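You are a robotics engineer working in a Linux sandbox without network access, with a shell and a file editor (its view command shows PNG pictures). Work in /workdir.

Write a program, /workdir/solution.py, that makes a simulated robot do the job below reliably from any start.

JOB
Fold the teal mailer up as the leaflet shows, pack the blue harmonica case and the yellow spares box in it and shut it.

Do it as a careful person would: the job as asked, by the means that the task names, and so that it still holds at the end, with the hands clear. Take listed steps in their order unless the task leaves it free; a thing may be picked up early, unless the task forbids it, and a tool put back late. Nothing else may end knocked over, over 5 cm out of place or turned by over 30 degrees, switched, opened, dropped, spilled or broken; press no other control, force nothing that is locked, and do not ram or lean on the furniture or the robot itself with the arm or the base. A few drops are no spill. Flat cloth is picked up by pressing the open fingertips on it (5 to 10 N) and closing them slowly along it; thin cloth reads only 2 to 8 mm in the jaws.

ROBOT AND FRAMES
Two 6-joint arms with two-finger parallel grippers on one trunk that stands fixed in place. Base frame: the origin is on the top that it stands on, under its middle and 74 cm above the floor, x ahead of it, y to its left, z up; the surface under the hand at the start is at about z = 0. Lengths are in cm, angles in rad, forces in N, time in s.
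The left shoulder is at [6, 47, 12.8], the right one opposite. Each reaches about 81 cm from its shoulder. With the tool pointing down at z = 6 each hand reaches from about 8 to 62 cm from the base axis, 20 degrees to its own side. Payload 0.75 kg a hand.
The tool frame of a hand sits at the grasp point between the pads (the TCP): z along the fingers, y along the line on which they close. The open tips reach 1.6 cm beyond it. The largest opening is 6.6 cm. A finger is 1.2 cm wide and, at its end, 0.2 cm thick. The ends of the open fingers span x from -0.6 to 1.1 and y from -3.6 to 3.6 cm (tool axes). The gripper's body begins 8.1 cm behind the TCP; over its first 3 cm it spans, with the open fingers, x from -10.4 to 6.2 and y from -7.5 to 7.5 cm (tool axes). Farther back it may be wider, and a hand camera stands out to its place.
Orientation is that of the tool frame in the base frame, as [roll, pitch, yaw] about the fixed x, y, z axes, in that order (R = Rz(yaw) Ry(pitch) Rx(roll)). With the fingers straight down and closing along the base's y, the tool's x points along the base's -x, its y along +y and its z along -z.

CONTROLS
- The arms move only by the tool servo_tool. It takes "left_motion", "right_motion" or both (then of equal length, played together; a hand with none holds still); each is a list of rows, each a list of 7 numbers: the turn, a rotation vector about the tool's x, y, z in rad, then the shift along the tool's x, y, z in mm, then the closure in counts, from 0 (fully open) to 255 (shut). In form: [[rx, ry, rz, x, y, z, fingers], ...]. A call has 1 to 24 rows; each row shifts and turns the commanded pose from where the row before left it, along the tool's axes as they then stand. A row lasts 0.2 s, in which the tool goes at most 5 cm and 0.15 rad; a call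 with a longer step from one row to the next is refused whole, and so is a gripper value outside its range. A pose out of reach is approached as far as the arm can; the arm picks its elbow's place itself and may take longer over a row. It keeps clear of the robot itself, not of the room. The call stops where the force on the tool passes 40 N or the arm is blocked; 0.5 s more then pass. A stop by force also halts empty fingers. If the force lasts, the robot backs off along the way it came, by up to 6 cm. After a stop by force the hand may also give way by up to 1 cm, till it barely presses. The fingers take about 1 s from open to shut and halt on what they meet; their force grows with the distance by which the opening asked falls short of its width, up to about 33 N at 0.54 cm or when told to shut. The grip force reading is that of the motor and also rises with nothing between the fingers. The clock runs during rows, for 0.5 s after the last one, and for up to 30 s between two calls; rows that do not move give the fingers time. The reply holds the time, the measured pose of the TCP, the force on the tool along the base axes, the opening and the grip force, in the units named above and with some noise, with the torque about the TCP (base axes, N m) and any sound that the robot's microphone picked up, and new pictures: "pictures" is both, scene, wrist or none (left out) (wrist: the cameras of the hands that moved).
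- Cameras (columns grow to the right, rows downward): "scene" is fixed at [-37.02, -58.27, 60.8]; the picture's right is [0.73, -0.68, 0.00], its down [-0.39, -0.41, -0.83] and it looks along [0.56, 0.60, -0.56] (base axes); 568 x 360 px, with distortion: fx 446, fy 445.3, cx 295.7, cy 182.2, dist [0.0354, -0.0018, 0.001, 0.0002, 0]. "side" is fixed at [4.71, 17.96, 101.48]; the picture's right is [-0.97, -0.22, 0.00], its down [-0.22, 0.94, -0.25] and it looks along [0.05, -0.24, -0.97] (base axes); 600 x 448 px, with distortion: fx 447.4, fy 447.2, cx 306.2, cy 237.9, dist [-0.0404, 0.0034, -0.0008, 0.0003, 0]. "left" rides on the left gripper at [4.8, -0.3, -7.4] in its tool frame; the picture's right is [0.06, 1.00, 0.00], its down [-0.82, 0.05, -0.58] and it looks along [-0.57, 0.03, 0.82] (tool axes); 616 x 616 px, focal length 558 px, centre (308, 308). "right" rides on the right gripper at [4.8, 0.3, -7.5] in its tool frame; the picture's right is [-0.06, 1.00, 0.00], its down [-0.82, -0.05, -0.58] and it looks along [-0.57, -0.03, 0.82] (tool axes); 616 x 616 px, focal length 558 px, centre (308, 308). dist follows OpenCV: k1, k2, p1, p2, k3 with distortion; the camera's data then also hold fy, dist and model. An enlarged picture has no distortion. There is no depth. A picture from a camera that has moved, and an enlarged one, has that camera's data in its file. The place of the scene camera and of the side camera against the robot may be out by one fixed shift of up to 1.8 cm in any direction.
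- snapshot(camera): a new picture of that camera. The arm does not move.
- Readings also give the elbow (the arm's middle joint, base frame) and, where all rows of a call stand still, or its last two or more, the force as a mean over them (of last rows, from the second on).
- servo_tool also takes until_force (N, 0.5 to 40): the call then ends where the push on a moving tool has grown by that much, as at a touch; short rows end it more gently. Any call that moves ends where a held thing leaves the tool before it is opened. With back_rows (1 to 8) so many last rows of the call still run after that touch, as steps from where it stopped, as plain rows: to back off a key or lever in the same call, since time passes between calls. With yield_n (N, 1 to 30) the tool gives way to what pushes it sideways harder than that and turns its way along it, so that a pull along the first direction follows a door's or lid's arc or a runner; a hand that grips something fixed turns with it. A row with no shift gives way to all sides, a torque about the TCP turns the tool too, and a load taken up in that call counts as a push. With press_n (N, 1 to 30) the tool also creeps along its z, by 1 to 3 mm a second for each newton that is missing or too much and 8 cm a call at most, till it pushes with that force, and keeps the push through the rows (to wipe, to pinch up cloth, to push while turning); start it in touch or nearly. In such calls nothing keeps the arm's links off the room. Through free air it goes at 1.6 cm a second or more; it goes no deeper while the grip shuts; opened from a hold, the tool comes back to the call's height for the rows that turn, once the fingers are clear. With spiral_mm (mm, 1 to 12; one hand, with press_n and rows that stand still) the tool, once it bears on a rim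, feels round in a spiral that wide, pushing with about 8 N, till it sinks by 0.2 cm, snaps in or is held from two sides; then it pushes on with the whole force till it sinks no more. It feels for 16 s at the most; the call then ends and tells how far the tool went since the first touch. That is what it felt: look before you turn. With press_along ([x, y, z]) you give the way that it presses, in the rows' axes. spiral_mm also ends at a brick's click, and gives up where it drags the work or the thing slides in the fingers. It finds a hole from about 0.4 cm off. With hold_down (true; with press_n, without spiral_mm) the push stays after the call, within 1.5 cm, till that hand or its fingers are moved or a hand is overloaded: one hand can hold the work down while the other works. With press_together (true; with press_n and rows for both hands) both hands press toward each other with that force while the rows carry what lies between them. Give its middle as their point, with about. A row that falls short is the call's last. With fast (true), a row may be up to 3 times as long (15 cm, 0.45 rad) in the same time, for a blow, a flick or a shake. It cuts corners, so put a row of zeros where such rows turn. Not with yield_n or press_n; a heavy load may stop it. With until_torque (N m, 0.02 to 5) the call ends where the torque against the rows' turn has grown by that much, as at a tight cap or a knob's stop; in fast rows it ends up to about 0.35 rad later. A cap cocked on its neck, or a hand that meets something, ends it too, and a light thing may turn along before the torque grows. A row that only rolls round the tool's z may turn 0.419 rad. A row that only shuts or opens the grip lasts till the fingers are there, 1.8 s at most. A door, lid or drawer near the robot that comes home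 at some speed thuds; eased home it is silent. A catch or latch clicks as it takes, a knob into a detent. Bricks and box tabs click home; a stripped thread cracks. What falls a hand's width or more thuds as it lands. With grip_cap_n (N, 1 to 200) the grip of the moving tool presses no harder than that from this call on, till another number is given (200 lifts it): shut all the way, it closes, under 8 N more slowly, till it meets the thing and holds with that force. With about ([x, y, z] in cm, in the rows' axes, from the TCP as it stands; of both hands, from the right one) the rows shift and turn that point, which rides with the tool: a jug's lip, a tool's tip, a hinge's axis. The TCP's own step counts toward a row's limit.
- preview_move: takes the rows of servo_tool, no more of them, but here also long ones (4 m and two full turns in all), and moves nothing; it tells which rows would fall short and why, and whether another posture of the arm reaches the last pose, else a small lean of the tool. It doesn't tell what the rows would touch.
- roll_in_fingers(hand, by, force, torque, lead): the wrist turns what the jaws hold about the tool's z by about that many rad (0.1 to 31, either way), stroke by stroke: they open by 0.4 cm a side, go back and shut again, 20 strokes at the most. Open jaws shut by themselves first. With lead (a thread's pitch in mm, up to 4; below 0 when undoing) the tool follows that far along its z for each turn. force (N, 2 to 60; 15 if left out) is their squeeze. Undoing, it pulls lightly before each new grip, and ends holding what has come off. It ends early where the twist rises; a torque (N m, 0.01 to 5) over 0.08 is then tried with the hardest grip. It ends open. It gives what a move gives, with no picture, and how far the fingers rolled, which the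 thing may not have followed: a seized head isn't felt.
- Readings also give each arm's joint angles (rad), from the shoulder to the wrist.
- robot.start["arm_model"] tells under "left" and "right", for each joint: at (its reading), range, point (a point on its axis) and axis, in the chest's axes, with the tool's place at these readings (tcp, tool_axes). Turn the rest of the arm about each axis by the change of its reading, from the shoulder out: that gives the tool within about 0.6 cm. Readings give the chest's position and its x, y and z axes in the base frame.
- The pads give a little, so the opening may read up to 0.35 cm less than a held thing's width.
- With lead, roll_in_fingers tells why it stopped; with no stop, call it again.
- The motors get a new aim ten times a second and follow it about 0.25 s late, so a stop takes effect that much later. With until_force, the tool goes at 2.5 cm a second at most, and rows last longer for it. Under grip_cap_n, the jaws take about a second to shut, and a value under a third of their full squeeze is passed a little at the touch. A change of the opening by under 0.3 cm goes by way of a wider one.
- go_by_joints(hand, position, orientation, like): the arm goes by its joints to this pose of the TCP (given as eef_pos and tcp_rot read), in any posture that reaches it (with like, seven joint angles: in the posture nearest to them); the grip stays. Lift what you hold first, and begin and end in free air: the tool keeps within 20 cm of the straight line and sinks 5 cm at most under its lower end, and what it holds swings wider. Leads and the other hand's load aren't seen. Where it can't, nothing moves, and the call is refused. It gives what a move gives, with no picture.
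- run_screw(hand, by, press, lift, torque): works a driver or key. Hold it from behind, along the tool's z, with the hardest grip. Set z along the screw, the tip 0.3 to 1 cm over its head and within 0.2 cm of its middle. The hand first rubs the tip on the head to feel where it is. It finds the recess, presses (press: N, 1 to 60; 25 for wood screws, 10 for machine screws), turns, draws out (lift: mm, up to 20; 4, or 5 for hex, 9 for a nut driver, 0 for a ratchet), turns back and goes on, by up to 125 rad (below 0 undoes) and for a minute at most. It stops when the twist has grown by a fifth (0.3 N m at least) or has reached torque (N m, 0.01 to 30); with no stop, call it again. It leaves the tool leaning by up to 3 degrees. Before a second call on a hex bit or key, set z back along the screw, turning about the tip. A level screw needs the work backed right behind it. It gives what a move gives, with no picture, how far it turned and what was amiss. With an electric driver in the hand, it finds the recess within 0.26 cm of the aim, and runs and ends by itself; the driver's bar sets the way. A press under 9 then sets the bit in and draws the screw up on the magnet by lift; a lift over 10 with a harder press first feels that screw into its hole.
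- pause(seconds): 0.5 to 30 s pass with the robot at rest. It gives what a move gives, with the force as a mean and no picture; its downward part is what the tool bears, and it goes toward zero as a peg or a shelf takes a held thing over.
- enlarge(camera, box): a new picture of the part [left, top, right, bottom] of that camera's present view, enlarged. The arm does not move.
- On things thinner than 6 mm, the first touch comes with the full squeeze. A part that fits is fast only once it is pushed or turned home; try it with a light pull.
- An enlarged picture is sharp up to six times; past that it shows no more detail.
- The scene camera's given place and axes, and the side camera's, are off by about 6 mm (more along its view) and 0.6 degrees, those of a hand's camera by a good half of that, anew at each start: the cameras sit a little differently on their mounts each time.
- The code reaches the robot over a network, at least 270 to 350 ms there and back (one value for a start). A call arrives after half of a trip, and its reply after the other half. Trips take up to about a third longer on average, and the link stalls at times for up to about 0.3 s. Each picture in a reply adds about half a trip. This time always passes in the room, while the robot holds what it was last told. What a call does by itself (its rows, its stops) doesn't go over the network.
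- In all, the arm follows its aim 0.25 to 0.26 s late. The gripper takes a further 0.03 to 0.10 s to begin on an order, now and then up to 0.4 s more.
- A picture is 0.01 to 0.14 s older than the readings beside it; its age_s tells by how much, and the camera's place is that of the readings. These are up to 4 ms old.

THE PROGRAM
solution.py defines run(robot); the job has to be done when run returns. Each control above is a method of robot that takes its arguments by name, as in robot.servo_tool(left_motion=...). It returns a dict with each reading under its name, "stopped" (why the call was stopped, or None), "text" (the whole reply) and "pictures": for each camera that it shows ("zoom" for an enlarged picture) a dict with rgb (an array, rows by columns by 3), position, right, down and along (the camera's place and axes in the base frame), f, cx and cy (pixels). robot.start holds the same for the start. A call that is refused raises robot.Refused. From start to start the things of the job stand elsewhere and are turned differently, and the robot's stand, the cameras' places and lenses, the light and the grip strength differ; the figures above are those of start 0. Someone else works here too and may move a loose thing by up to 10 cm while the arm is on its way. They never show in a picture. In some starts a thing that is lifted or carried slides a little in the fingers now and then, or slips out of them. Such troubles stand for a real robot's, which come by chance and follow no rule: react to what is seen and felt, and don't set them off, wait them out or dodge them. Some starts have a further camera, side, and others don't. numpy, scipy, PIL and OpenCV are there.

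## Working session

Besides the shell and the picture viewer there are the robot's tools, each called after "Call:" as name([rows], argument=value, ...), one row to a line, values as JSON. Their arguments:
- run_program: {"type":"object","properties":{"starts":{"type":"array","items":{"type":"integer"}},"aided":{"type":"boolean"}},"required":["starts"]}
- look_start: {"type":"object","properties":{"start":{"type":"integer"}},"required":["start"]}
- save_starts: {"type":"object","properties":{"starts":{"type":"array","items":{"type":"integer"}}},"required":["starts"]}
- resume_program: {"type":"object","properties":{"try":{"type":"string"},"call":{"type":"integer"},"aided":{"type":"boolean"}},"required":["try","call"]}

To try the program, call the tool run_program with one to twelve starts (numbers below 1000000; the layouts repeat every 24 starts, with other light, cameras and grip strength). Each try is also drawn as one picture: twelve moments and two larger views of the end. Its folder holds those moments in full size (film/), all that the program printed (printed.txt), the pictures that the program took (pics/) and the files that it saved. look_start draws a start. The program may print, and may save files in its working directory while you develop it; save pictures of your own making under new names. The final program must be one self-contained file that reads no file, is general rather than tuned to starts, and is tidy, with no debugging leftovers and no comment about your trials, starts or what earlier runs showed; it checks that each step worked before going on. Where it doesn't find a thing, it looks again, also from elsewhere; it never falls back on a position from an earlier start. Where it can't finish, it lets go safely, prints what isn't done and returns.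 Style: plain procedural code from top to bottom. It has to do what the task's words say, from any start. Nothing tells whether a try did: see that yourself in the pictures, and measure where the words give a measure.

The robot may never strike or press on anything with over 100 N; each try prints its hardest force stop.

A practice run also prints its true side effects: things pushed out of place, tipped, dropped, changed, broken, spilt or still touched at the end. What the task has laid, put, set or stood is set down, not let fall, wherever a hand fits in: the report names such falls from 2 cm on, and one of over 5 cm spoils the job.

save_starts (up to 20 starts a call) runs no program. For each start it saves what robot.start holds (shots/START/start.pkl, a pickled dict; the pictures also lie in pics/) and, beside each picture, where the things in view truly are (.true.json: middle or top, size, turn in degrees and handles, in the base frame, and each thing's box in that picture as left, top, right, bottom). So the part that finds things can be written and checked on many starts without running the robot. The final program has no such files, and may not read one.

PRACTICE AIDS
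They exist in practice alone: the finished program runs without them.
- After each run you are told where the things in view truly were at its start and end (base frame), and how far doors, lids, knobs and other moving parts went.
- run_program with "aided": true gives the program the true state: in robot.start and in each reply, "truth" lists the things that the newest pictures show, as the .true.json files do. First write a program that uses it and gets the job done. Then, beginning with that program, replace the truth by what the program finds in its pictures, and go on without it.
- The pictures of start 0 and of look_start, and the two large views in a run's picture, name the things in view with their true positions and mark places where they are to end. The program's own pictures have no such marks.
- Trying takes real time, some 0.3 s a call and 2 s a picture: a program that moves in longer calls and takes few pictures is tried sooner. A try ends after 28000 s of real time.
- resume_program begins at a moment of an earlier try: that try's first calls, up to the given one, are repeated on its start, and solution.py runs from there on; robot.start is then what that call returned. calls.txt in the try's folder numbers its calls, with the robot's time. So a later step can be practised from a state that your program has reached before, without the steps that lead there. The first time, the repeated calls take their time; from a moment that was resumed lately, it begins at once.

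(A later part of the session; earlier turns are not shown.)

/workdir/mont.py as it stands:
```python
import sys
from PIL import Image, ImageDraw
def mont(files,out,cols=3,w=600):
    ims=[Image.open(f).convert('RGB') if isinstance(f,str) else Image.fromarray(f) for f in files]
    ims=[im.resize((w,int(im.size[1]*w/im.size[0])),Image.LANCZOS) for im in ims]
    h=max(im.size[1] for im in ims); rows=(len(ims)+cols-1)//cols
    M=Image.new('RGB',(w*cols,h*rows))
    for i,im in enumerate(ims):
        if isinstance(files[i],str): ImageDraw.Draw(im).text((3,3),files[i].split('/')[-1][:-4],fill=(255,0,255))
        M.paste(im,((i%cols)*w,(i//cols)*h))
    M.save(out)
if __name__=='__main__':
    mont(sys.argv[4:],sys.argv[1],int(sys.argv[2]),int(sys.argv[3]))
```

View /workdir/v/a.png

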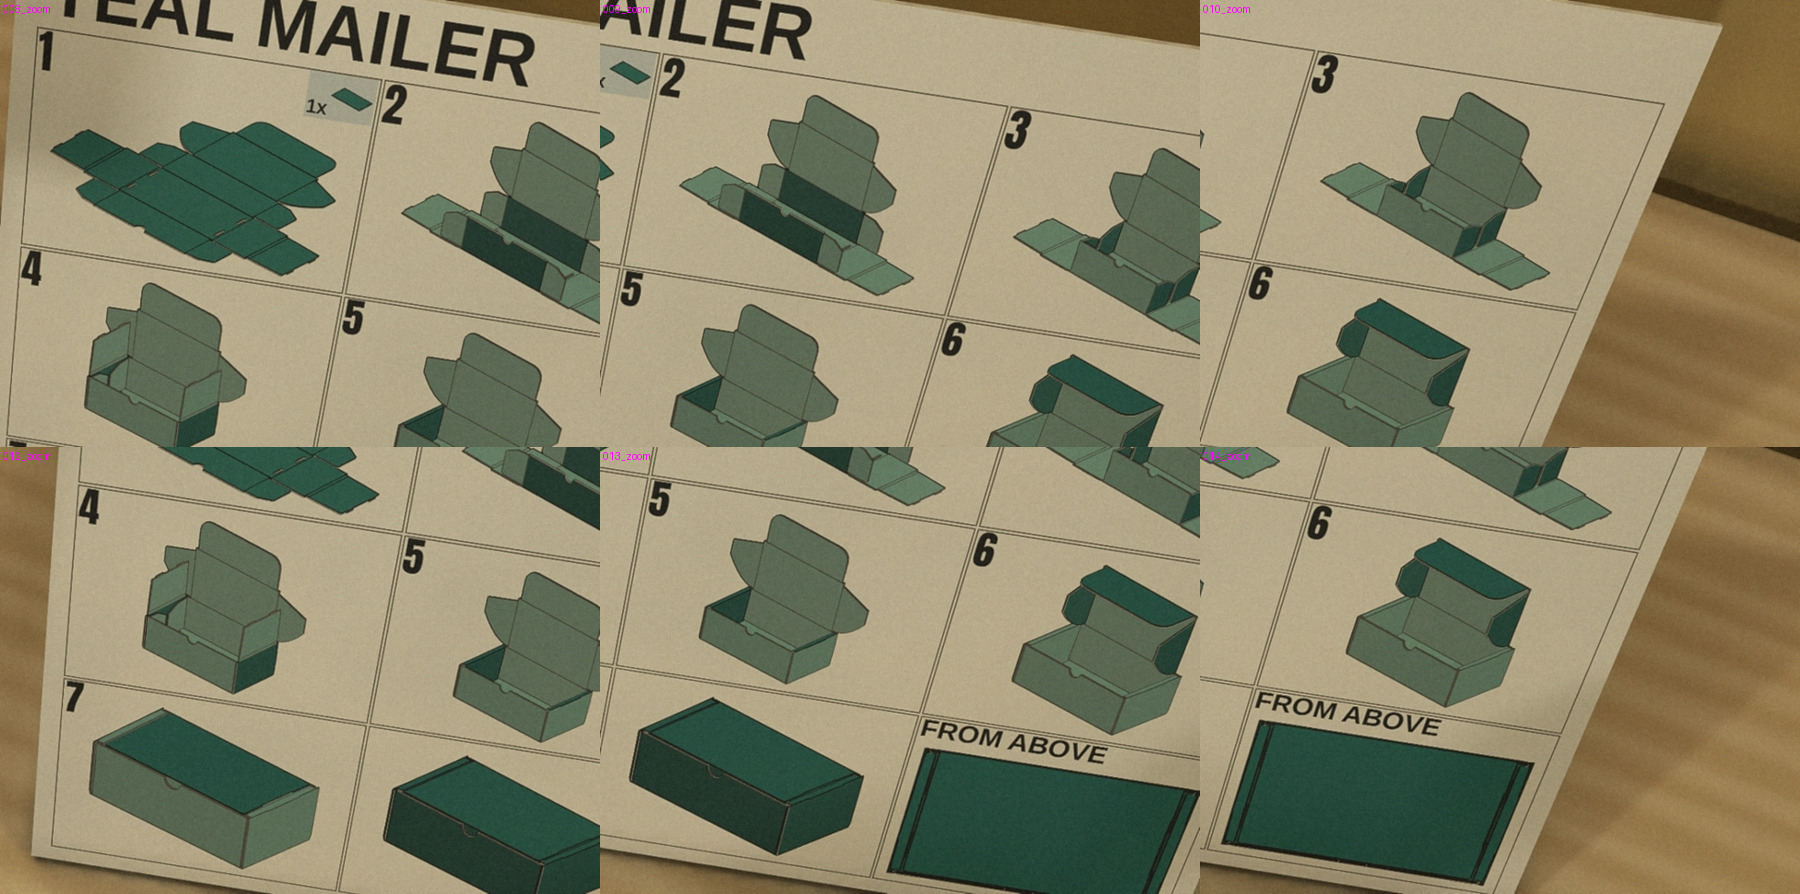

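View /workdir/v/b.png

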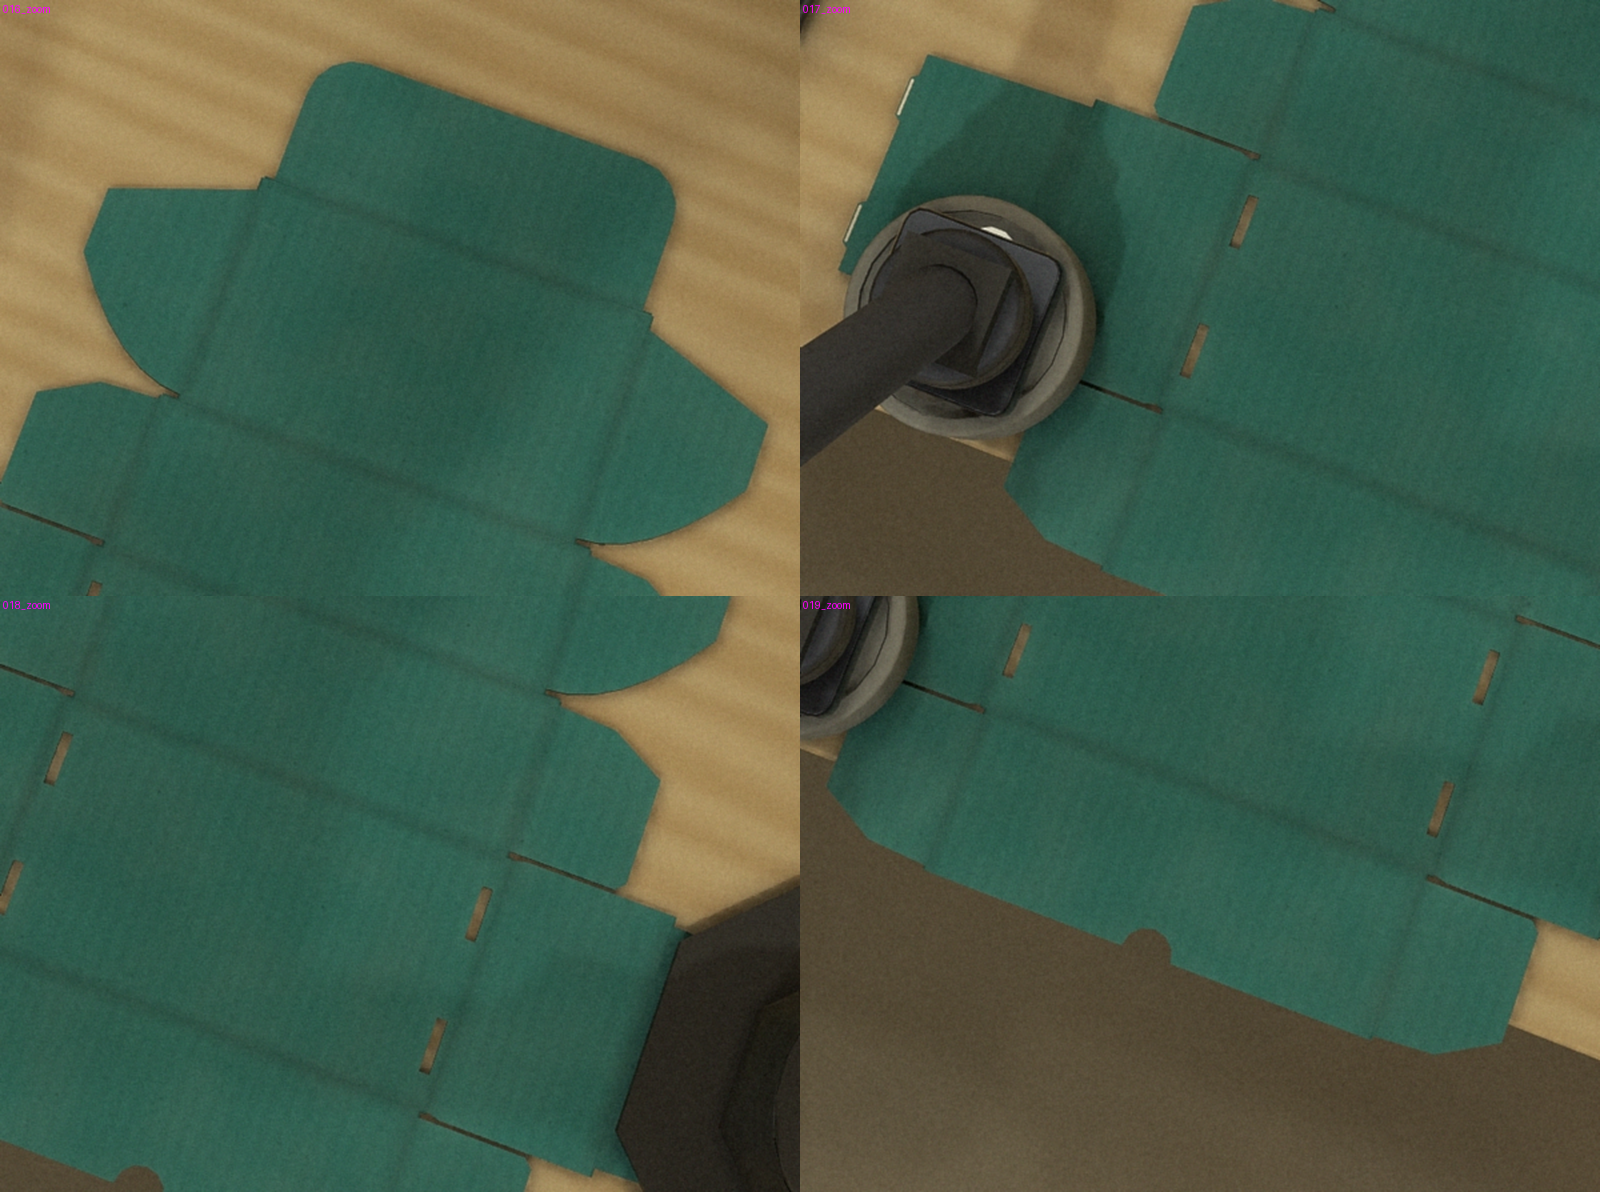

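```bash
cd /workdir && cat > rect.py <<'EOF'
import pickle,numpy as np,cv2,json,glob
out=pickle.load(open('runs/004_start2/out.pkl','rb'))
def proj(c,P):
    d=P-c['position']; z=d@c['along']
    return np.stack([c['cx']+c['f']*(d@c['right'])/z, c['cy']+c.get('fy',c['f'])*(d@c['down'])/z],-1)
S=30
us=np.arange(32,-15,-1/S); vs=np.arange(27,-27,-1/S)
U,V=np.meshgrid(us,vs,indexing='ij')
a=np.radians(0.45)
P=np.stack([5.2+U*np.cos(a)-V*np.sin(a),-18.7+U*np.sin(a)+V*np.cos(a),0.3+0*U],-1)
im=np.zeros(U.shape+(3,),np.uint8)
for k in [10,11,12,13,14]:
    c=out[k]['pictures']['zoom']; q=(proj(c,P)-0.5).astype(np.float32)
    w=cv2.remap(c['rgb'],q[...,0],q[...,1],cv2.INTER_CUBIC)
    m=(q[...,0]>1)&(q[...,0]<597)&(q[...,1]>1)&(q[...,1]<444)
    im[m]=w[m]
im=np.clip(im*1.6,0,255).astype(np.uint8)
for u in range(-14,32,2):
    y=int((32-u)*S); im[y,::4]=(255,255,255); cv2.putText(im,str(u),(2,y),0,0.5,(255,255,0))
for v in range(-26,27,2):
    x=int((27-v)*S); im[::4,x]=(255,255,255); cv2.putText(im,str(v),(x,12),0,0.5,(255,255,0))
cv2.imwrite('v/a.png',im[...,::-1])
# mean pivots in the mailer frame
from collections import defaultdict
acc=defaultdict(list)
for s in range(24):
    seen={}
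    for f in glob.glob(f'shots/{s}/pics/*.true.json'):
        for t in json.load(open(f))['things']: seen[t['name']]=t
    m=seen['teal mailer']; a=np.radians(m['yaw']+90); R=np.array([[np.cos(a),np.sin(a)],[-np.sin(a),np.cos(a)]])
    for k,t in seen.items():
        if 'pivot' in t:
            acc[k].append(np.r_[R@(np.array(t['pivot'][:2])-m['centre'][:2]),R@(np.array(t['centre'][:2])-m['centre'][:2]),t['shut_open']])
    print(s,{k[:8]:(t['centre'][:2],t.get('yaw')) for k,t in seen.items() if k in('mailer leaflet','trackball ball','red patch lead','white tub')})
for k,v in acc.items(): print(k,len(v),np.mean(v,0).round(2))
EOF
python3 rect.py
```

```text
0 {'mailer l': ([55.4, -18.1], -94.0), 'red patc': ([41.2, 24.2], None)}
1 {'red patc': ([36.2, 24.2], None), 'mailer l': ([50.9, -14.8], -98.0)}
2 {'red patc': ([41.2, 24.2], None), 'mailer l': ([55.6, -17.2], -79.0)}
3 {'mailer l': ([49.3, -20.3], -96.0), 'red patc': ([36.2, 24.2], None)}
4 {'mailer l': ([56.5, -9.5], -71.0), 'red patc': ([41.2, 24.2], None)}
5 {'red patc': ([41.2, 24.2], None)}
6 {'mailer l': ([55.6, -11.4], -94.0), 'red patc': ([41.2, 24.2], None)}
7 {'mailer l': ([56.7, -3.8], -96.0), 'red patc': ([41.2, 24.2], None)}
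8 {'red patc': ([41.2, 24.2], None), 'mailer l': ([55.4, -21.7], -102.0)}
9 {'mailer l': ([55.9, -16.1], -106.0), 'red patc': ([41.2, 24.2], None)}
10 {'mailer l': ([50.3, -12.8], -80.0), 'red patc': ([36.2, 24.2], None)}
11 {'red patc': ([41.2, 24.2], None), 'mailer l': ([55.6, -8.8], -90.0)}
12 {'red patc': ([41.2, 24.2], None)}
13 {'mailer l': ([54.2, -3.6], -73.0), 'red patc': ([41.2, 24.2], None)}
14 {'red patc': ([41.2, 24.2], None), 'mailer l': ([55.0, -13.6], -87.0)}
15 {'mailer l': ([56.0, -12.9], -81.0), 'red patc': ([41.2, 24.2], None)}
16 {'trackbal': ([29.2, -53.0], 64.0), 'mailer l': ([55.7, -11.3], -99.0)}
17 {'mailer l': ([54.6, -7.2], -78.0)}
18 {'red patc': ([41.2, 24.2], None), 'mailer l': ([55.6, -9.7], -94.0)}
19 {'mailer l': ([55.2, -18.7], -89.0), 'red patc': ([41.2, 24.2], None)}
20 {'trackbal': ([22.6, -56.3], 62.0), 'mailer l': ([50.4, -14.3], -96.0)}
21 {'red patc': ([41.2, 24.2], None), 'mailer l': ([56.0, -9.8], -77.0)}
22 {'white tu': ([32.5, -73.5], -90.0), 'trackbal': ([22.4, -55.5], 96.0), 'red patc': ([36.2, 24.2], None)}
23 {'red patc': ([41.2, 24.2], None), 'mailer l': ([55.9, -22.1], -93.0)}
teal mailer left lid wing 23 [18.29  9.16 18.4  11.88 90.    0.  ]
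teal mailer tuck flap 23 [ 2.392e+01 -5.000e-02  2.722e+01 -5.000e-02  9.000e+01  0.000e+00]
teal mailer lid 23 [ 1.295e+01 -2.000e-02  1.845e+01 -4.000e-02  9.000e+01  0.000e+00]
teal mailer left back ear 21 [ 9.39  9.96  9.17 12.5  90.    0.  ]
teal mailer right lid wing 20 [ 18.26  -9.24  18.38 -11.95  90.     0.  ]
teal mailer right back ear 17 [  9.35 -10.02   9.14 -12.55  90.     0.  ]
teal mailer back wall 21 [ 5.65e+00 -2.00e-02  9.33e+00 -2.00e-02  9.00e+01  0.00e+00]
teal mailer left outer wall 11 [1.000e-02 1.031e+01 3.000e-02 1.397e+01 9.000e+01 0.000e+00]
teal mailer left wall top 14 [-0.   17.62  0.   17.96 90.    0.  ]
teal mailer right outer wall 4 [-2.000e-02 -1.034e+01 -3.000e-02 -1.399e+01  9.000e+01  0.000e+00]
teal mailer left inner wall 13 [-0.00e+00  1.83e+01 -1.00e-02  2.19e+01  9.00e+01  0.00e+00]
teal mailer left front ear 1 [-9.38  9.96 -9.17 12.5  90.    0.  ]
teal mailer right wall top 2 [-8.000e-02 -1.762e+01 -7.000e-02 -1.796e+01  9.000e+01  0.000e+00]
```

View /workdir/v/a.png

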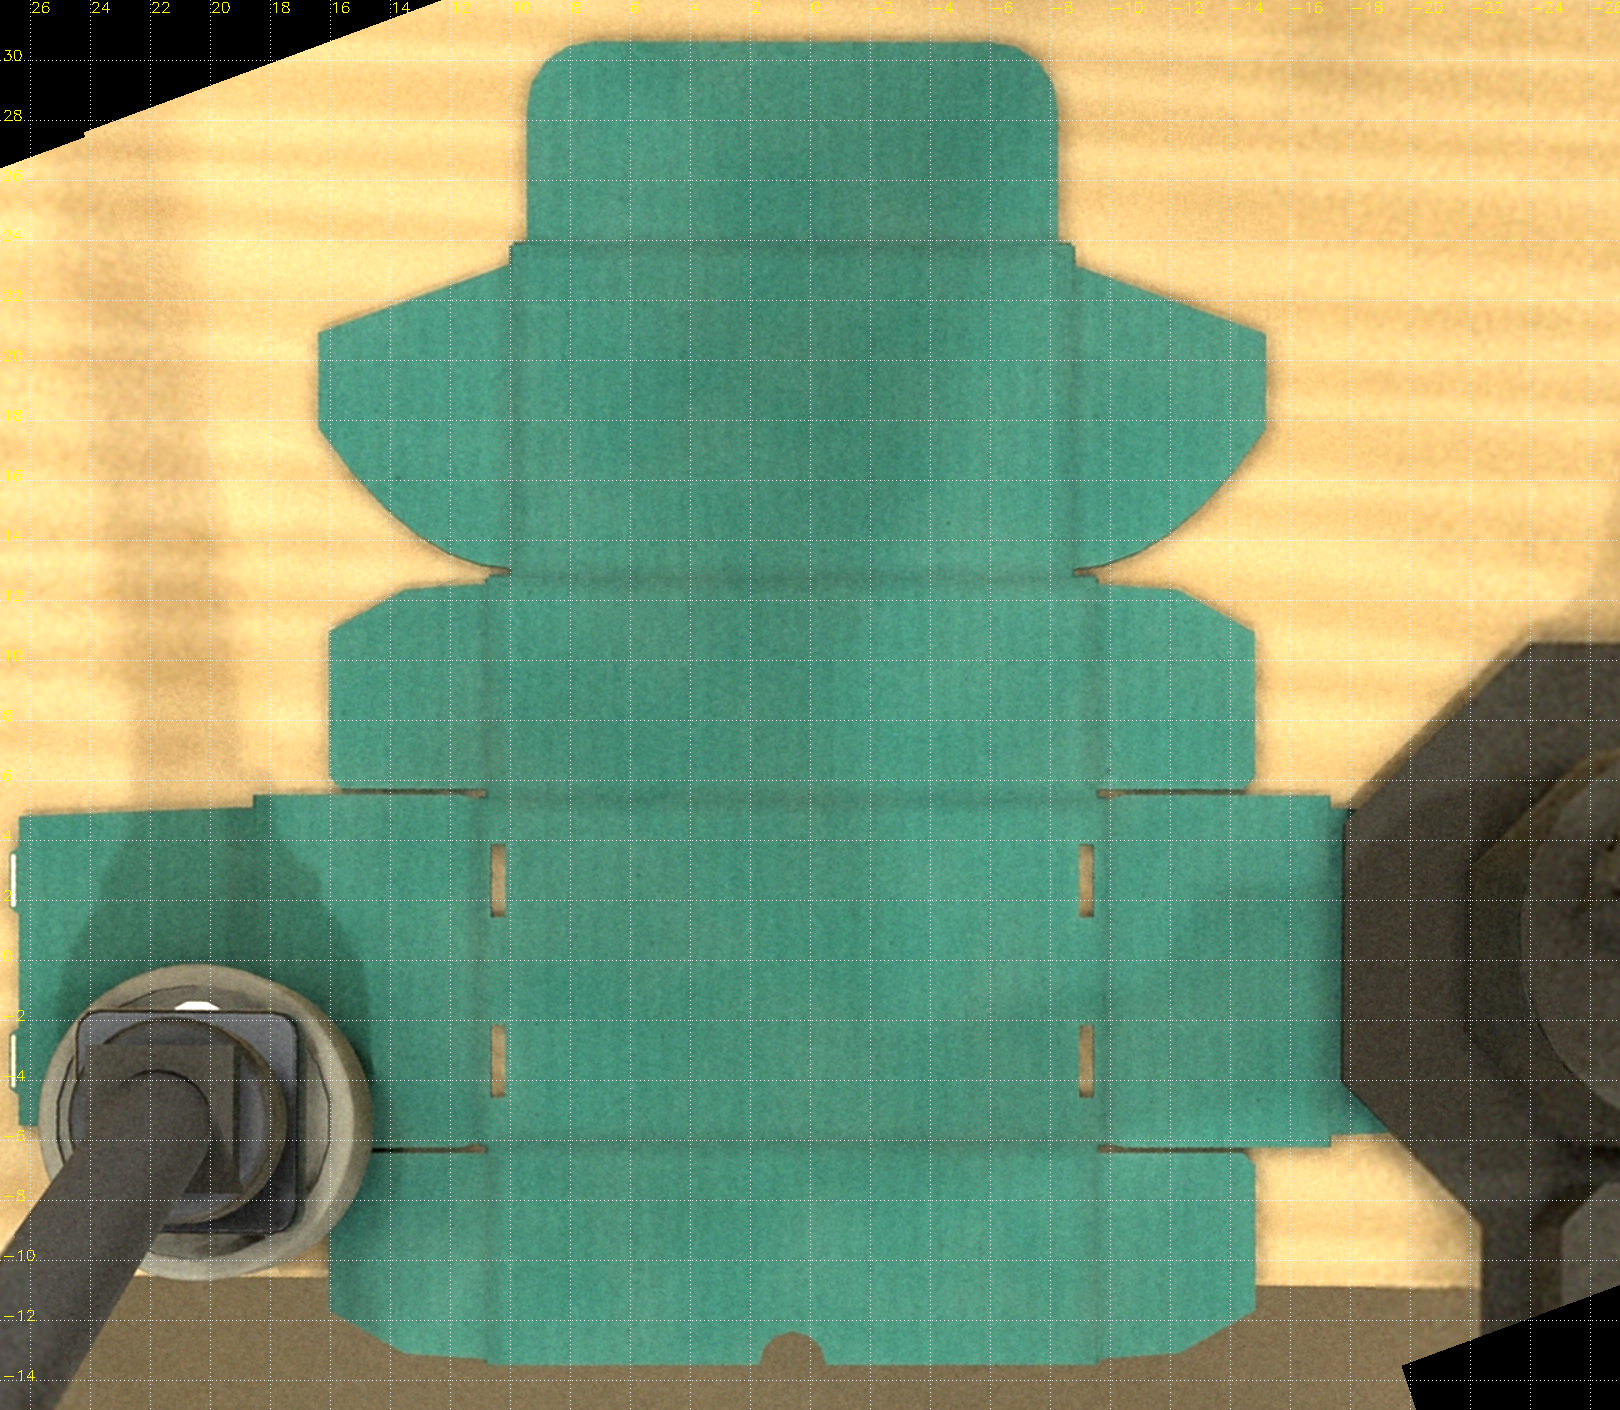

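```bash
mkdir -p /workdir/dev && cd /workdir && cat > dev/lib0.py <<'EOF'
import numpy as np, pickle, time, cv2
from scipy.spatial.transform import Rotation as Rot
TIP=1.6
HANDS=('left','right')
S={}
LOG=[]
def unit(v):
    v=np.asarray(v,float); return v/np.linalg.norm(v)
def rotv(v): return Rot.from_rotvec(np.asarray(v,float)).as_matrix()
def rz(d): return rotv([0,0,np.radians(d)])
def ry(d): return rotv([0,np.radians(d),0])
def rx(d): return rotv([np.radians(d),0,0])
def frame(z,x):
    z=unit(z); x=np.asarray(x,float); x=unit(x-z*(x@z)); return np.column_stack([x,np.cross(z,x),z])
DOWN=np.diag([-1.,1,-1])
def read(h,r=None):
    r=r or S['r']; R=Rot.from_euler('xyz',r[h+'_tcp_rot']).as_matrix()
    return np.array(r[h+'_eef_pos'])+TIP*R[:,2],R
def begin(robot,resume=None):
    S['robot']=robot; S['r']=robot.start; S['n']=0
    for h in HANDS: S[h]=(*read(h),0)
    S['truth']={t['name']:t for t in robot.start.get('truth',[])}
    if resume:
        L=pickle.load(open(f'/workdir/runs/{resume[0]}/log.pkl','rb'))
        e=[e for e in L if e['n']<=resume[1] and 'cmd' in e][-1]
        for h in HANDS: S[h]=e['cmd'][h]
        S['n']=resume[1]
def note(r,tag):
    S['n']+=1
    if 'left_eef_pos' in r: S['r']=r
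    LOG.append(dict(n=S['n'],tag=tag,r=r,cmd={h:S[h] for h in HANDS}))
    if r.get('pictures'):
        for t in r.get('truth',[]): S['truth'][t['name']]=t
def save(): pickle.dump(LOG,open('log.pkl','wb'))
def show(tag,hands=HANDS):
    r=S['r']; s=f"{S['n']} t={r['clock']} {tag}"
    for h in hands:
        p,R=read(h); s+=f" | {h[0]} {p.round(2)} e={(p-S[h][0]).round(2)} F={r[h+'_ft_force']} w={r[h+'_width']}"
    extra=[l for l in r['text'].split('\n') if not l.startswith(('left','right','chest','clock'))]
    print(s,r['stopped'] or '',*extra)
def move(left=None,right=None,speed=15,turn=0.14,tag='',**kw):
    ways={h:w if isinstance(w,list) else [w] for h,w in (('left',left),('right',right)) if w is not None}
    K=max(len(w) for w in ways.values()); steps={h:[] for h in ways}; cur={h:S[h] for h in ways}
    for k in range(K):
        goal={}; n=1
        for h,w in ways.items():
            g=w[min(k,len(w)-1)]; g=tuple(g)+(None,)*(3-len(g))
            goal[h]=tuple(c if x is None else x for c,x in zip(cur[h],g)); goal[h]=(np.array(goal[h][0],float),*goal[h][1:])
            n=max(n,np.linalg.norm(goal[h][0]-cur[h][0])/(speed*0.2),Rot.from_matrix(cur[h][1].T@goal[h][1]).magnitude()/turn)
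        n=int(np.ceil(n-1e-6))
        for h in ways:
            p,R,g=cur[h]; rv=Rot.from_matrix(R.T@goal[h][1]).as_rotvec()
            steps[h]+=[(p+(goal[h][0]-p)*i/n,R@rotv(rv*i/n),goal[h][2]) for i in range(1,n+1)]
        cur=goal
    N=len(next(iter(steps.values())))
    for a in range(0,N,24):
        args={}
        for h in ways:
            rows=[]
            for p,R,g in steps[h][a:a+24]:
                p0,R0,_=S[h]
                rows.append([float(x) for x in (*Rot.from_matrix(R0.T@R).as_rotvec(),*(10*R0.T@(p-TIP*R[:,2]-p0+TIP*R0[:,2])),g)]); S[h]=(p,R,g)
            args[h+'_motion']=rows
        k2={k:v for k,v in kw.items() if k!='pictures' or a+24>=N}
        r=S['robot'].servo_tool(**args,**k2); note(r,tag)
        if r['stopped']: break
    show(tag,list(ways)); return r
def proj(c,P):
    d=np.asarray(P)-c['position']; z=d@c['along']
    return np.stack([c['cx']+c['f']*(d@c['right'])/z, c['cy']+c.get('fy',c['f'])*(d@c['down'])/z],-1)
def angles(r):
    s=''
    for t in sorted(r.get('truth',[]),key=lambda t:t['name']):
        if t['name']=='teal mailer': s+=f" box{t['centre']} yaw{t['yaw']+90} tilt{t['tilt']}"
        elif 'now' in t: s+=' '+''.join(w[0] for w in t['name'].split()[2:]).upper()+f"={t['now']:.0f}"
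    return s
def zoom(cam,P,rad,tag=''):
    c=S.get('cams',S['robot'].start['pictures'])[cam]; q=proj(c,P); k=rad*c['f']/np.linalg.norm(P-c['position'])
    H,W=c['rgb'].shape[:2]
    b=[int(np.clip(q[0]-k*1.3,0,W-20)),int(np.clip(q[1]-k*0.9,0,H-20)),int(np.clip(q[0]+k*1.3,20,W)),int(np.clip(q[1]+k*0.9,20,H))]
    r=S['robot'].enlarge(camera=cam,box=b); note(r,tag); print('  ',S['n'],cam,tag,angles(r)); return r
def snap(cam,tag=''):
    r=S['robot'].snapshot(camera=cam); note(r,tag); print('  ',S['n'],cam,tag,angles(r)); return r
def boxframe():
    t=S['truth']['teal mailer']; return np.array([*t['centre'][:2],0.]),rz(t['yaw']+90)
def run(robot):
    try: main(robot)
    finally: save()
EOF
cat > dev/e1.py <<'EOF'
def main(robot):
    begin(robot)
    c,B=boxframe()
    # gripper shape
    move(left=([26,5,14],DOWN,0),right=([30,-40,25],DOWN,0))
    zoom('scene',np.array([26,5,22.]),14)
    move(left=(None,rz(-50)@DOWN,255)); zoom('scene',np.array([26,5,22.]),14); zoom('scene',np.array([26,5,18.]),7)
    move(left=(None,rz(40)@DOWN,255)); zoom('scene',np.array([26,5,22.]),14); zoom('scene',np.array([26,5,18.]),7)
    move(left=(None,DOWN,0))
    rng=np.random.default_rng(0)
    for h,sg in (('left',1),('right',-1)):
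        for i,(tilt,roll,yaw,d,u,v) in enumerate([(20,0,0,22,0,12),(20,0,0,14,0,14),(45,0,0,20,0,10),(45,40,0,20,3,10),(45,-40,0,20,3,10),(0,-70,0,20,8,12),(0,70,0,20,0,12),(65,0,0,20,0,10),(65,0,25,20,0,10),(65,0,-25,20,0,10),(45,0,0,20,10,-5),(45,0,0,20,0,10)]):
            z=rz(yaw)@np.array([0,-sg*np.sin(np.radians(tilt)),-np.cos(np.radians(tilt))])
            R=frame(z,rz(yaw)@[0,-sg,0.3])@rz(roll*sg)
            if h=='right': v=-v+12
            look=R@np.array([-0.57,0,0.82]); cam=c+np.array([u+6,v,0])-look*(d+10)
            p=cam-R@np.array([4.8,0,-9.0])
            move(**{h:(p,R,0)},tag='cal'); move(**{h:[(p,R,0)]*3},pictures='wrist',tag='calpic')
        move(**{h:([30,40*sg,25],DOWN,0)})
    snap('side'); snap('scene')
EOF
cat dev/lib0.py dev/e1.py > solution.py
```

```text
(no output)
```

Call:
run_program(starts=[9], aided=true)

```text
start 9: the program ran to its end; ended at 114 s after 61 calls; force stops 0; side effects: none; picture: runs/005_start9/film.png
truly, at the start (base frame, cm): teal mailer middle [12.3, -14.1, 0.2], turned -93.0 degrees; blue harmonica case middle [12.8, 26.3, 1.8], turned -109.0 degrees; teal mailer inside top [12.7, -14.2, 0.3], turned -93.0 degrees; yellow spares box middle [6.0, 28.7, 1.3], turned -109.0 degrees; teal mailer left lid wing middle [31.2, -3.1, 0.2], turned to 0.0 degrees (shut 90.0, open 0.0); teal mailer lid middle [30.7, -15.0, 0.2], turned to -0.0 degrees (shut 90.0, open 0.0); teal mailer tuck flap middle [39.5, -15.5, 0.2], turned to -0.0 degrees (shut 90.0, open 0.0); teal mailer left back ear middle [22.0, -2.1, 0.2], turned to 0.0 degrees (shut 90.0, open 0.0); mailer leaflet middle [55.9, -16.1, 13.3], turned -106.0 degrees; teal mailer back wall middle [21.6, -14.6, 0.2], turned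 to -0.0 degrees (shut 90.0, open 0.0); teal mailer right lid wing middle [30.1, -26.9, 0.2], turned to 0.0 degrees (shut 90.0, open 0.0); teal mailer left outer wall middle [13.0, -0.2, 0.2], turned to -0.0 degrees (shut 90.0, open 0.0); teal mailer right back ear middle [20.8, -27.1, 0.2], turned to 0.0 degrees (shut 90.0, open 0.0); teal mailer left wall top middle [13.2, 3.8, 0.2], turned to 0.0 degrees (shut 90.0, open 0.0); teal mailer left inner wall middle [13.4, 7.7, 0.2], turned to 0.0 degrees (shut 90.0, open 0.0); red patch lead middle [41.2, 24.2, 0.3]
truly, at the end (base frame, cm): teal mailer middle [12.3, -14.1, 0.2], turned -93.0 degrees; blue harmonica case middle [12.8, 26.3, 1.8], turned -109.0 degrees; teal mailer inside top [12.7, -14.2, 0.3], turned -93.0 degrees; yellow spares box middle [6.0, 28.7, 1.3], turned -109.0 degrees; teal mailer right lid wing middle [30.1, -26.9, 0.2], turned to 0.0 degrees (shut 90.0, open 0.0); teal mailer right back ear middle [20.8, -27.1, 0.2], turned to 0.0 degrees (shut 90.0, open 0.0); teal mailer lid middle [30.7, -15.0, 0.2], turned to -0.0 degrees (shut 90.0, open 0.0); teal mailer tuck flap middle [39.5, -15.5, 0.2], turned to -0.0 degrees (shut 90.0, open 0.0); mailer leaflet middle [55.9, -16.1, 13.3], turned -106.0 degrees; teal mailer back wall middle [21.6, -14.6, 0.2], turned to -0.0 degrees (shut 90.0, open 0.0); trackball ball middle [25.6, -55.0, 3.1], turned 108.0 degrees; teal mailer right wall top middle [11.4, -32.1, 0.2], turned to 0.0 degrees (shut 90.0, open 0.0); teal mailer right outer wall middle [11.6, -28.1, 0.2], turned to -0.0 degrees (shut 90.0, open 0.0); teal mailer right inner wall middle [11.2, -36.0, 0.2], turned to 0.0 degrees (shut 90.0, open 0.0); small white dish middle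 [25.6, -55.0, 1.0], turned -72.0 degrees; blue patch lead middle [41.2, -55.1, 0.3]
truly, parts that move: teal mailer left lid wing turns from 90 (shut) to 0 (open) degrees: 0 at the start, 0 to 0 on the way, 0 at the end; teal mailer lid turns from 90 (shut) to 0 (open) degrees: -0 at the start, -0 to -0 on the way, -0 at the end; teal mailer tuck flap turns from 90 (shut) to 0 (open) degrees: -0 at the start, -0 to -0 on the way, -0 at the end; teal mailer left back ear turns from 90 (shut) to 0 (open) degrees: 0 at the start, 0 to 0 on the way, 0 at the end; teal mailer back wall turns from 90 (shut) to 0 (open) degrees: -0 at the start, -0 to -0 on the way, -0 at the end; teal mailer right lid wing turns from 90 (shut) to 0 (open) degrees: 0 at the start, 0 to 0 on the way, 0 at the end; teal mailer left outer wall turns from 90 (shut) to 0 (open) degrees: -0 at the start, -0 to -0 on the way, -0 at the end; teal mailer right back ear turns from 90 (shut) to 0 (open) degrees: 0 at the start, 0 to 0 on the way, 0 at the end
| r [18.14 -7.94 21.02] e=[-0.16 -0.58  0.22] F=[-3.9, -11.9, -4.0] w=6.61 
36 t=66.2 calpic | r [18.18 -7.83 21.02] e=[-0.12 -0.46  0.22] F=[-2.8, -11.5, -4.1] w=6.61 
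37 t=67.7 cal | r [ 18.3  -11.47  12.66] e=[ 0.   -0.06 -0.42] F=[4.1, 13.2, 0.3] w=6.61 
38 t=69.2 calpic | r [ 18.32 -11.53  12.57] e=[ 0.02 -0.12 -0.51] F=[4.8, 13.2, 2.0] w=6.61 
39 t=71.0 cal | r [ 18.19 -14.44  19.52] e=[-0.11 -0.01 -0.21] F=[6.8, 9.7, 3.1] w=6.61 
40 t=72.4 calpic | r [ 18.14 -14.47  19.54] e=[-0.16 -0.03 -0.19] F=[6.3, 10.4, 2.7] w=6.61 
41 t=74.5 cal | r [ 13.51 -16.5   17.64] e=[ 0.12 -0.03 -0.06] F=[5.9, 9.4, 3.4] w=6.61 
42 t=75.9 calpic | r [ 13.48 -16.54  17.57] e=[ 0.09 -0.07 -0.13] F=[7.4, 7.7, 2.6] w=6.61 
43 t=78.9 cal | r [ 28.88 -16.65  17.98] e=[-0.33 -0.18  0.29] F=[-10.0, -4.4, -4.5] w=6.61 
44 t=80.4 calpic | r [ 29.02 -16.63  17.99] e=[-0.19 -0.16  0.29] F=[-9.0, -3.5, -3.5] w=6.61 
45 t=82.0 cal | r [ 32.51 -14.17  17.34] e=[-5.35 -4.28  1.74] F=[-8.6, -8.3, -5.4] w=6.61 
46 t=83.4 calpic | r [ 32.57 -14.16  17.36] e=[-5.29 -4.27  1.76] F=[-8.6, -8.3, -4.2] w=6.61 
47 t=88.1 cal | r [  3.36 -21.83  10.99] e=[ -3.39 -11.94  -4.61] F=[-2.5, 11.8, 0.4] w=6.61 
48 t=89.5 calpic | r [  3.27 -21.86  10.96] e=[ -3.47 -11.97  -4.64] F=[0.2, 11.8, -0.8] w=6.61 
49 t=92.5 cal | r [ 13.69 -27.41  10.69] e=[-4.61 -6.37 -7.05] F=[-7.1, 2.3, 4.4] w=6.61 
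50 t=94.0 calpic | r [ 13.74 -27.41  10.7 ] e=[-4.56 -6.37 -7.04] F=[-5.6, 2.4, 4.4] w=6.61 
51 t=95.8 cal | r [ 16.4  -25.11  12.5 ] e=[-5.68 -4.91 -5.24] F=[-10.0, -2.5, -0.2] w=6.61 
52 t=97.2 calpic | r [ 16.43 -25.1   12.47] e=[-5.65 -4.9  -5.27] F=[-9.2, -2.3, 1.1] w=6.61 
53 t=99.3 cal | r [ 13.22 -26.85  10.87] e=[-1.3  -6.65 -6.87] F=[10.1, -0.2, -9.6] w=6.61 
54 t=100.7 calpic | r [ 13.2  -26.86  10.87] e=[-1.32 -6.66 -6.87] F=[10.5, -0.2, -10.1] w=6.61 
55 t=103.5 cal | r [ 3.65 -5.07 17.34] e=[-24.65  -5.63  -2.39] F=[-1.2, -10.4, -3.2] w=6.61 
56 t=105.0 calpic | r [ 3.71 -4.9  17.44] e=[-24.59  -5.46  -2.29] F=[-1.2, -10.7, -3.1] w=6.61 
57 t=107.4 cal | r [ 10.29 -21.07  13.81] e=[-8.01 -6.64 -5.92] F=[6.9, 10.7, -1.4] w=6.61 
58 t=108.9 calpic | r [ 10.32 -21.16  13.77] e=[-7.98 -6.73 -5.96] F=[5.9, 10.8, -1.9] w=6.61 
59 t=112.5  | r [ 34.23 -30.61  25.16] e=[4.23 9.39 0.16] F=[-9.4, -3.4, -5.8] w=6.61 
   60 side   box[12.3, -14.1, 0.2] yaw-3.0 tilt0 BW=-0 L=-0 RBE=0 RIW=0 RLW=0 ROW=-0 RWT=0 TF=-0
   61 scene   box[12.3, -14.1, 0.2] yaw-3.0 tilt0 BW=-0 L=-0 RBE=0 RIW=0 RLW=0 ROW=-0 RWT=0 TF=-0
```

```bash
cd /workdir && head -34 runs/005_start9/printed.txt | grep -v 'cal |'; python3 -c "
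import pickle
L=pickle.load(open('runs/005_start9/log.pkl','rb'))
for e in L:
    if e['tag']=='calpic':
        h=list(e['r']['pictures'])[0]; print(e['n'],h,e['r'][h+'_joint angles'],e['r'][h+'_elbow'])
print(L[44]['r']['text'])
"; cd runs/005_start9/pics; python3 /workdir/mont.py /workdir/v/a.png 3 568 *zoom.png; python3 /workdir/mont.py /workdir/v/b.png 6 280 $(ls *left.png *right.png | grep -v ^000)
```

```text
1 t=3.1  | l [25.95  5.29 14.25] e=[-0.05  0.29  0.25] F=[-6.7, 15.9, -4.2] w=6.61 | r [ 30.34 -40.04  24.84] e=[ 0.34 -0.04 -0.16] F=[11.2, 4.0, 5.7] w=6.61 
   2 scene   box[12.3, -14.1, 0.2] yaw-3.0 tilt0 BW=-0 LBE=0 LFE=-0 LIW=0 LLW=0 LOW=-0 LWT=0 L=-0 RLW=0 TF=-0
3 t=5.9  | l [26.02  4.95 13.98] e=[ 0.02 -0.05 -0.02] F=[-0.4, 0.6, 0.8] w=0.0 
   4 scene   box[12.3, -14.1, 0.2] yaw-3.0 tilt0 BW=-0 LBE=0 LFE=-0 LIW=0 LLW=0 LOW=-0 LWT=0 L=-0 RLW=0 TF=-0
   5 scene   box[12.3, -14.1, 0.2] yaw-3.0 tilt0 BW=-0 LBE=0 LFE=-0 LIW=0 LLW=0 LOW=-0 LWT=0 L=-0 RLW=0 TF=-0
6 t=10.2  | l [26.04  4.99 13.95] e=[ 0.04 -0.01 -0.05] F=[-3.9, 5.4, -2.3] w=0.0 
   7 scene   box[12.3, -14.1, 0.2] yaw-3.0 tilt0 BW=-0 LBE=0 LFE=-0 LIW=0 LLW=0 LOW=-0 LWT=0 L=-0 RLW=0 TF=-0
   8 scene   box[12.3, -14.1, 0.2] yaw-3.0 tilt0 BW=-0 LBE=0 LFE=-0 LIW=0 LLW=0 LOW=-0 LWT=0 L=-0 RLW=0 TF=-0
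9 t=13.6  | l [26.05  4.99 13.94] e=[ 0.05 -0.01 -0.06] F=[4.1, -7.7, 4.1] w=6.55 
11 t=18.4 calpic | l [18.31 -8.5  20.62] e=[ 0.01  0.33 -0.18] F=[-4.1, 21.1, -7.5] w=6.55 
13 t=21.6 calpic | l [18.49 -4.74 11.68] e=[ 0.19  0.05 -1.39] F=[4.0, -12.6, -1.4] w=6.55 
15 t=24.9 calpic | l [18.37 -1.86 18.66] e=[ 0.07 -0.1  -1.07] F=[5.9, -14.4, 2.8] w=6.55 
17 t=28.4 calpic | l [13.49  0.3  16.67] e=[ 0.09  0.03 -1.02] F=[4.4, -13.8, 2.2] w=6.55 
19 t=33.0 calpic | l [28.95  0.47 17.72] e=[-0.25  0.2   0.02] F=[-8.7, 9.9, -2.8] w=6.55 
21 t=35.9 calpic | l [30.52 -0.33 17.38] e=[-7.34  5.98  1.78] F=[-7.8, 12.0, -3.6] w=6.55 
23 t=42.1 calpic | l [2.68 9.61 7.91] e=[-4.06 15.92 -7.69] F=[0.3, -10.6, -1.0] w=6.55 
25 t=45.1 calpic | l [ 4.01 10.31  7.59] e=[-14.29   5.47 -10.15] F=[-1.9, -12.1, -1.4] w=6.55 
27 t=47.8 calpic | l [ 4.03 10.4   7.44] e=[-10.49   6.4  -10.3 ] F=[-0.3, -10.6, -0.9] w=6.55 
29 t=51.6 calpic | l [3.15 5.49 9.88] e=[-18.93   1.49  -7.86] F=[1.6, 13.5, -3.4] w=6.55 
31 t=54.4 calpic | l [3.1  5.44 9.91] e=[-25.2   22.21  -9.82] F=[0.9, 10.6, -1.7] w=6.55 
33 t=58.3 calpic | l [15.84 13.65 18.23] e=[-2.46 15.41 -1.5 ] F=[-0.8, -0.8, -7.9] w=6.55 
34 t=61.5  | l [28.19  6.67 40.23] e=[ -1.81 -33.33  15.23] F=[-3.6, 13.5, -12.6] w=6.55 
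11 left [1.321, 0.531, 0.0, 0.864, 0.086, 1.417, 2.889] [11.0, 27.32, 35.7]
13 left [1.299, 0.405, 0.0, 1.363, 0.101, 1.068, 2.833] [10.7, 30.39, 37.99]
15 left [1.22, 0.047, 0.0, 1.801, 0.436, 0.611, 2.515] [8.5, 40.12, 42.5]
17 left [1.339, -0.042, 0.0, 1.979, 0.354, 0.482, 1.96] [7.11, 42.41, 43.0]
19 left [0.939, 0.14, 0.0, 1.724, 0.679, 0.721, 2.81] [11.89, 38.9, 41.69]
21 left [0.953, 0.213, 0.0, 1.585, 0.497, 0.812, 3.047] [13.1, 37.1, 40.9]
23 left [1.737, -0.171, 0.0, 2.407, -0.501, 0.281, 2.073] [5.9, 46.2, 43.41]
25 left [1.587, -0.201, 0.0, 2.487, 0.445, 0.15, 1.141] [6.01, 47.21, 43.4]
27 left [1.59, -0.204, 0.0, 2.512, 0.62, 0.103, 0.974] [6.01, 47.21, 43.4]
29 left [1.653, 0.124, 0.0, 1.815, -0.028, 1.018, 1.382] [5.2, 37.39, 41.8]
31 left [1.653, 0.124, 0.0, 1.812, -0.028, 1.018, 1.382] [5.2, 37.39, 41.8]
33 left [1.25, -0.141, 0.0, 1.841, 0.056, 1.286, 0.951] [6.5, 45.4, 43.29]
36 right [1.21, -0.065, 0.0, 1.696, 0.126, 1.18, 2.745] [7.4, -43.3, 43.1]
38 right [1.162, -0.105, 0.0, 2.028, 0.164, 0.918, 2.649] [7.1, -44.51, 43.31]
40 right [0.962, -0.456, 0.0, 2.279, 0.635, 0.744, 2.18] [1.49, -53.5, 42.41]
42 right [1.114, -0.597, 0.0, 2.442, 0.548, 0.641, 1.653] [0.71, -57.7, 41.01]
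44 right [0.579, -0.223, 0.0, 2.143, 0.848, 0.913, 2.403] [5.28, -47.49, 43.38]
46 right [0.73, -0.04, 0.0, 1.836, 0.386, 0.993, 3.056] [9.51, -43.8, 43.0]
48 right [1.834, -0.614, 0.0, 2.553, -0.265, 0.761, 2.021] [9.2, -59.01, 40.7]
50 right [0.003, -0.148, 0.0, 2.824, 1.14, 1.477, -0.035] [7.51, -47.01, 43.39]
52 right [0.307, -0.099, 0.0, 2.452, 0.967, 1.51, 0.187] [8.83, -46.11, 43.22]
54 right [0.026, -0.15, 0.0, 2.859, 1.194, 1.47, -0.035] [7.4, -47.01, 43.41]
56 right [1.405, -0.183, 0.0, 2.143, 0.824, 0.623, 1.318] [6.09, -46.6, 43.4]
58 right [0.792, -0.553, 0.0, 2.578, 0.948, 1.035, 0.785] [-1.5, -54.61, 41.5]
clock: 82.0
left_eef_pos: [27.53, 6.86, 41.6]
left_tcp_rot: [2.742, 0.342, 1.948]
left_ft_force: [-1.2, 2.9, -2.0]
left_torque: [-0.13, -0.05, -0.04]
left_width: 6.55
left_grip_force: 0.0
left_joint angles: [1.258, 0.454, 0.0, 0.304, -0.471, 2.023, -0.152]
left_elbow: [11.68, 29.39, 37.1]
right_eef_pos: [32.42, -14.93, 18.74]
right_tcp_rot: [-2.77, -0.342, 0.593]
right_ft_force: [-8.6, -8.3, -5.4]
right_torque: [0.25, -0.27, -0.14]
right_width: 6.61
right_grip_force: 0.1
right_joint angles: [0.728, -0.042, 0.0, 1.841, 0.389, 0.991, 3.054]
right_elbow: [9.52, -43.9, 43.02]
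right hand out of reach, approached as far as the arm can: row 3 (row 3: joint 6 at its end (1 is at the shoulder); short by 0.4 cm and 0.035 rad)
right joints allow a turn about the tool's z of: [0.0, -6.109]
chest position: [-0.01, -0.01, 12.8]
chest axes: [[1.0, 0.0, 0.0], [0.0, 1.0, 0.0], [0.0, 0.0, 1.0]]
```

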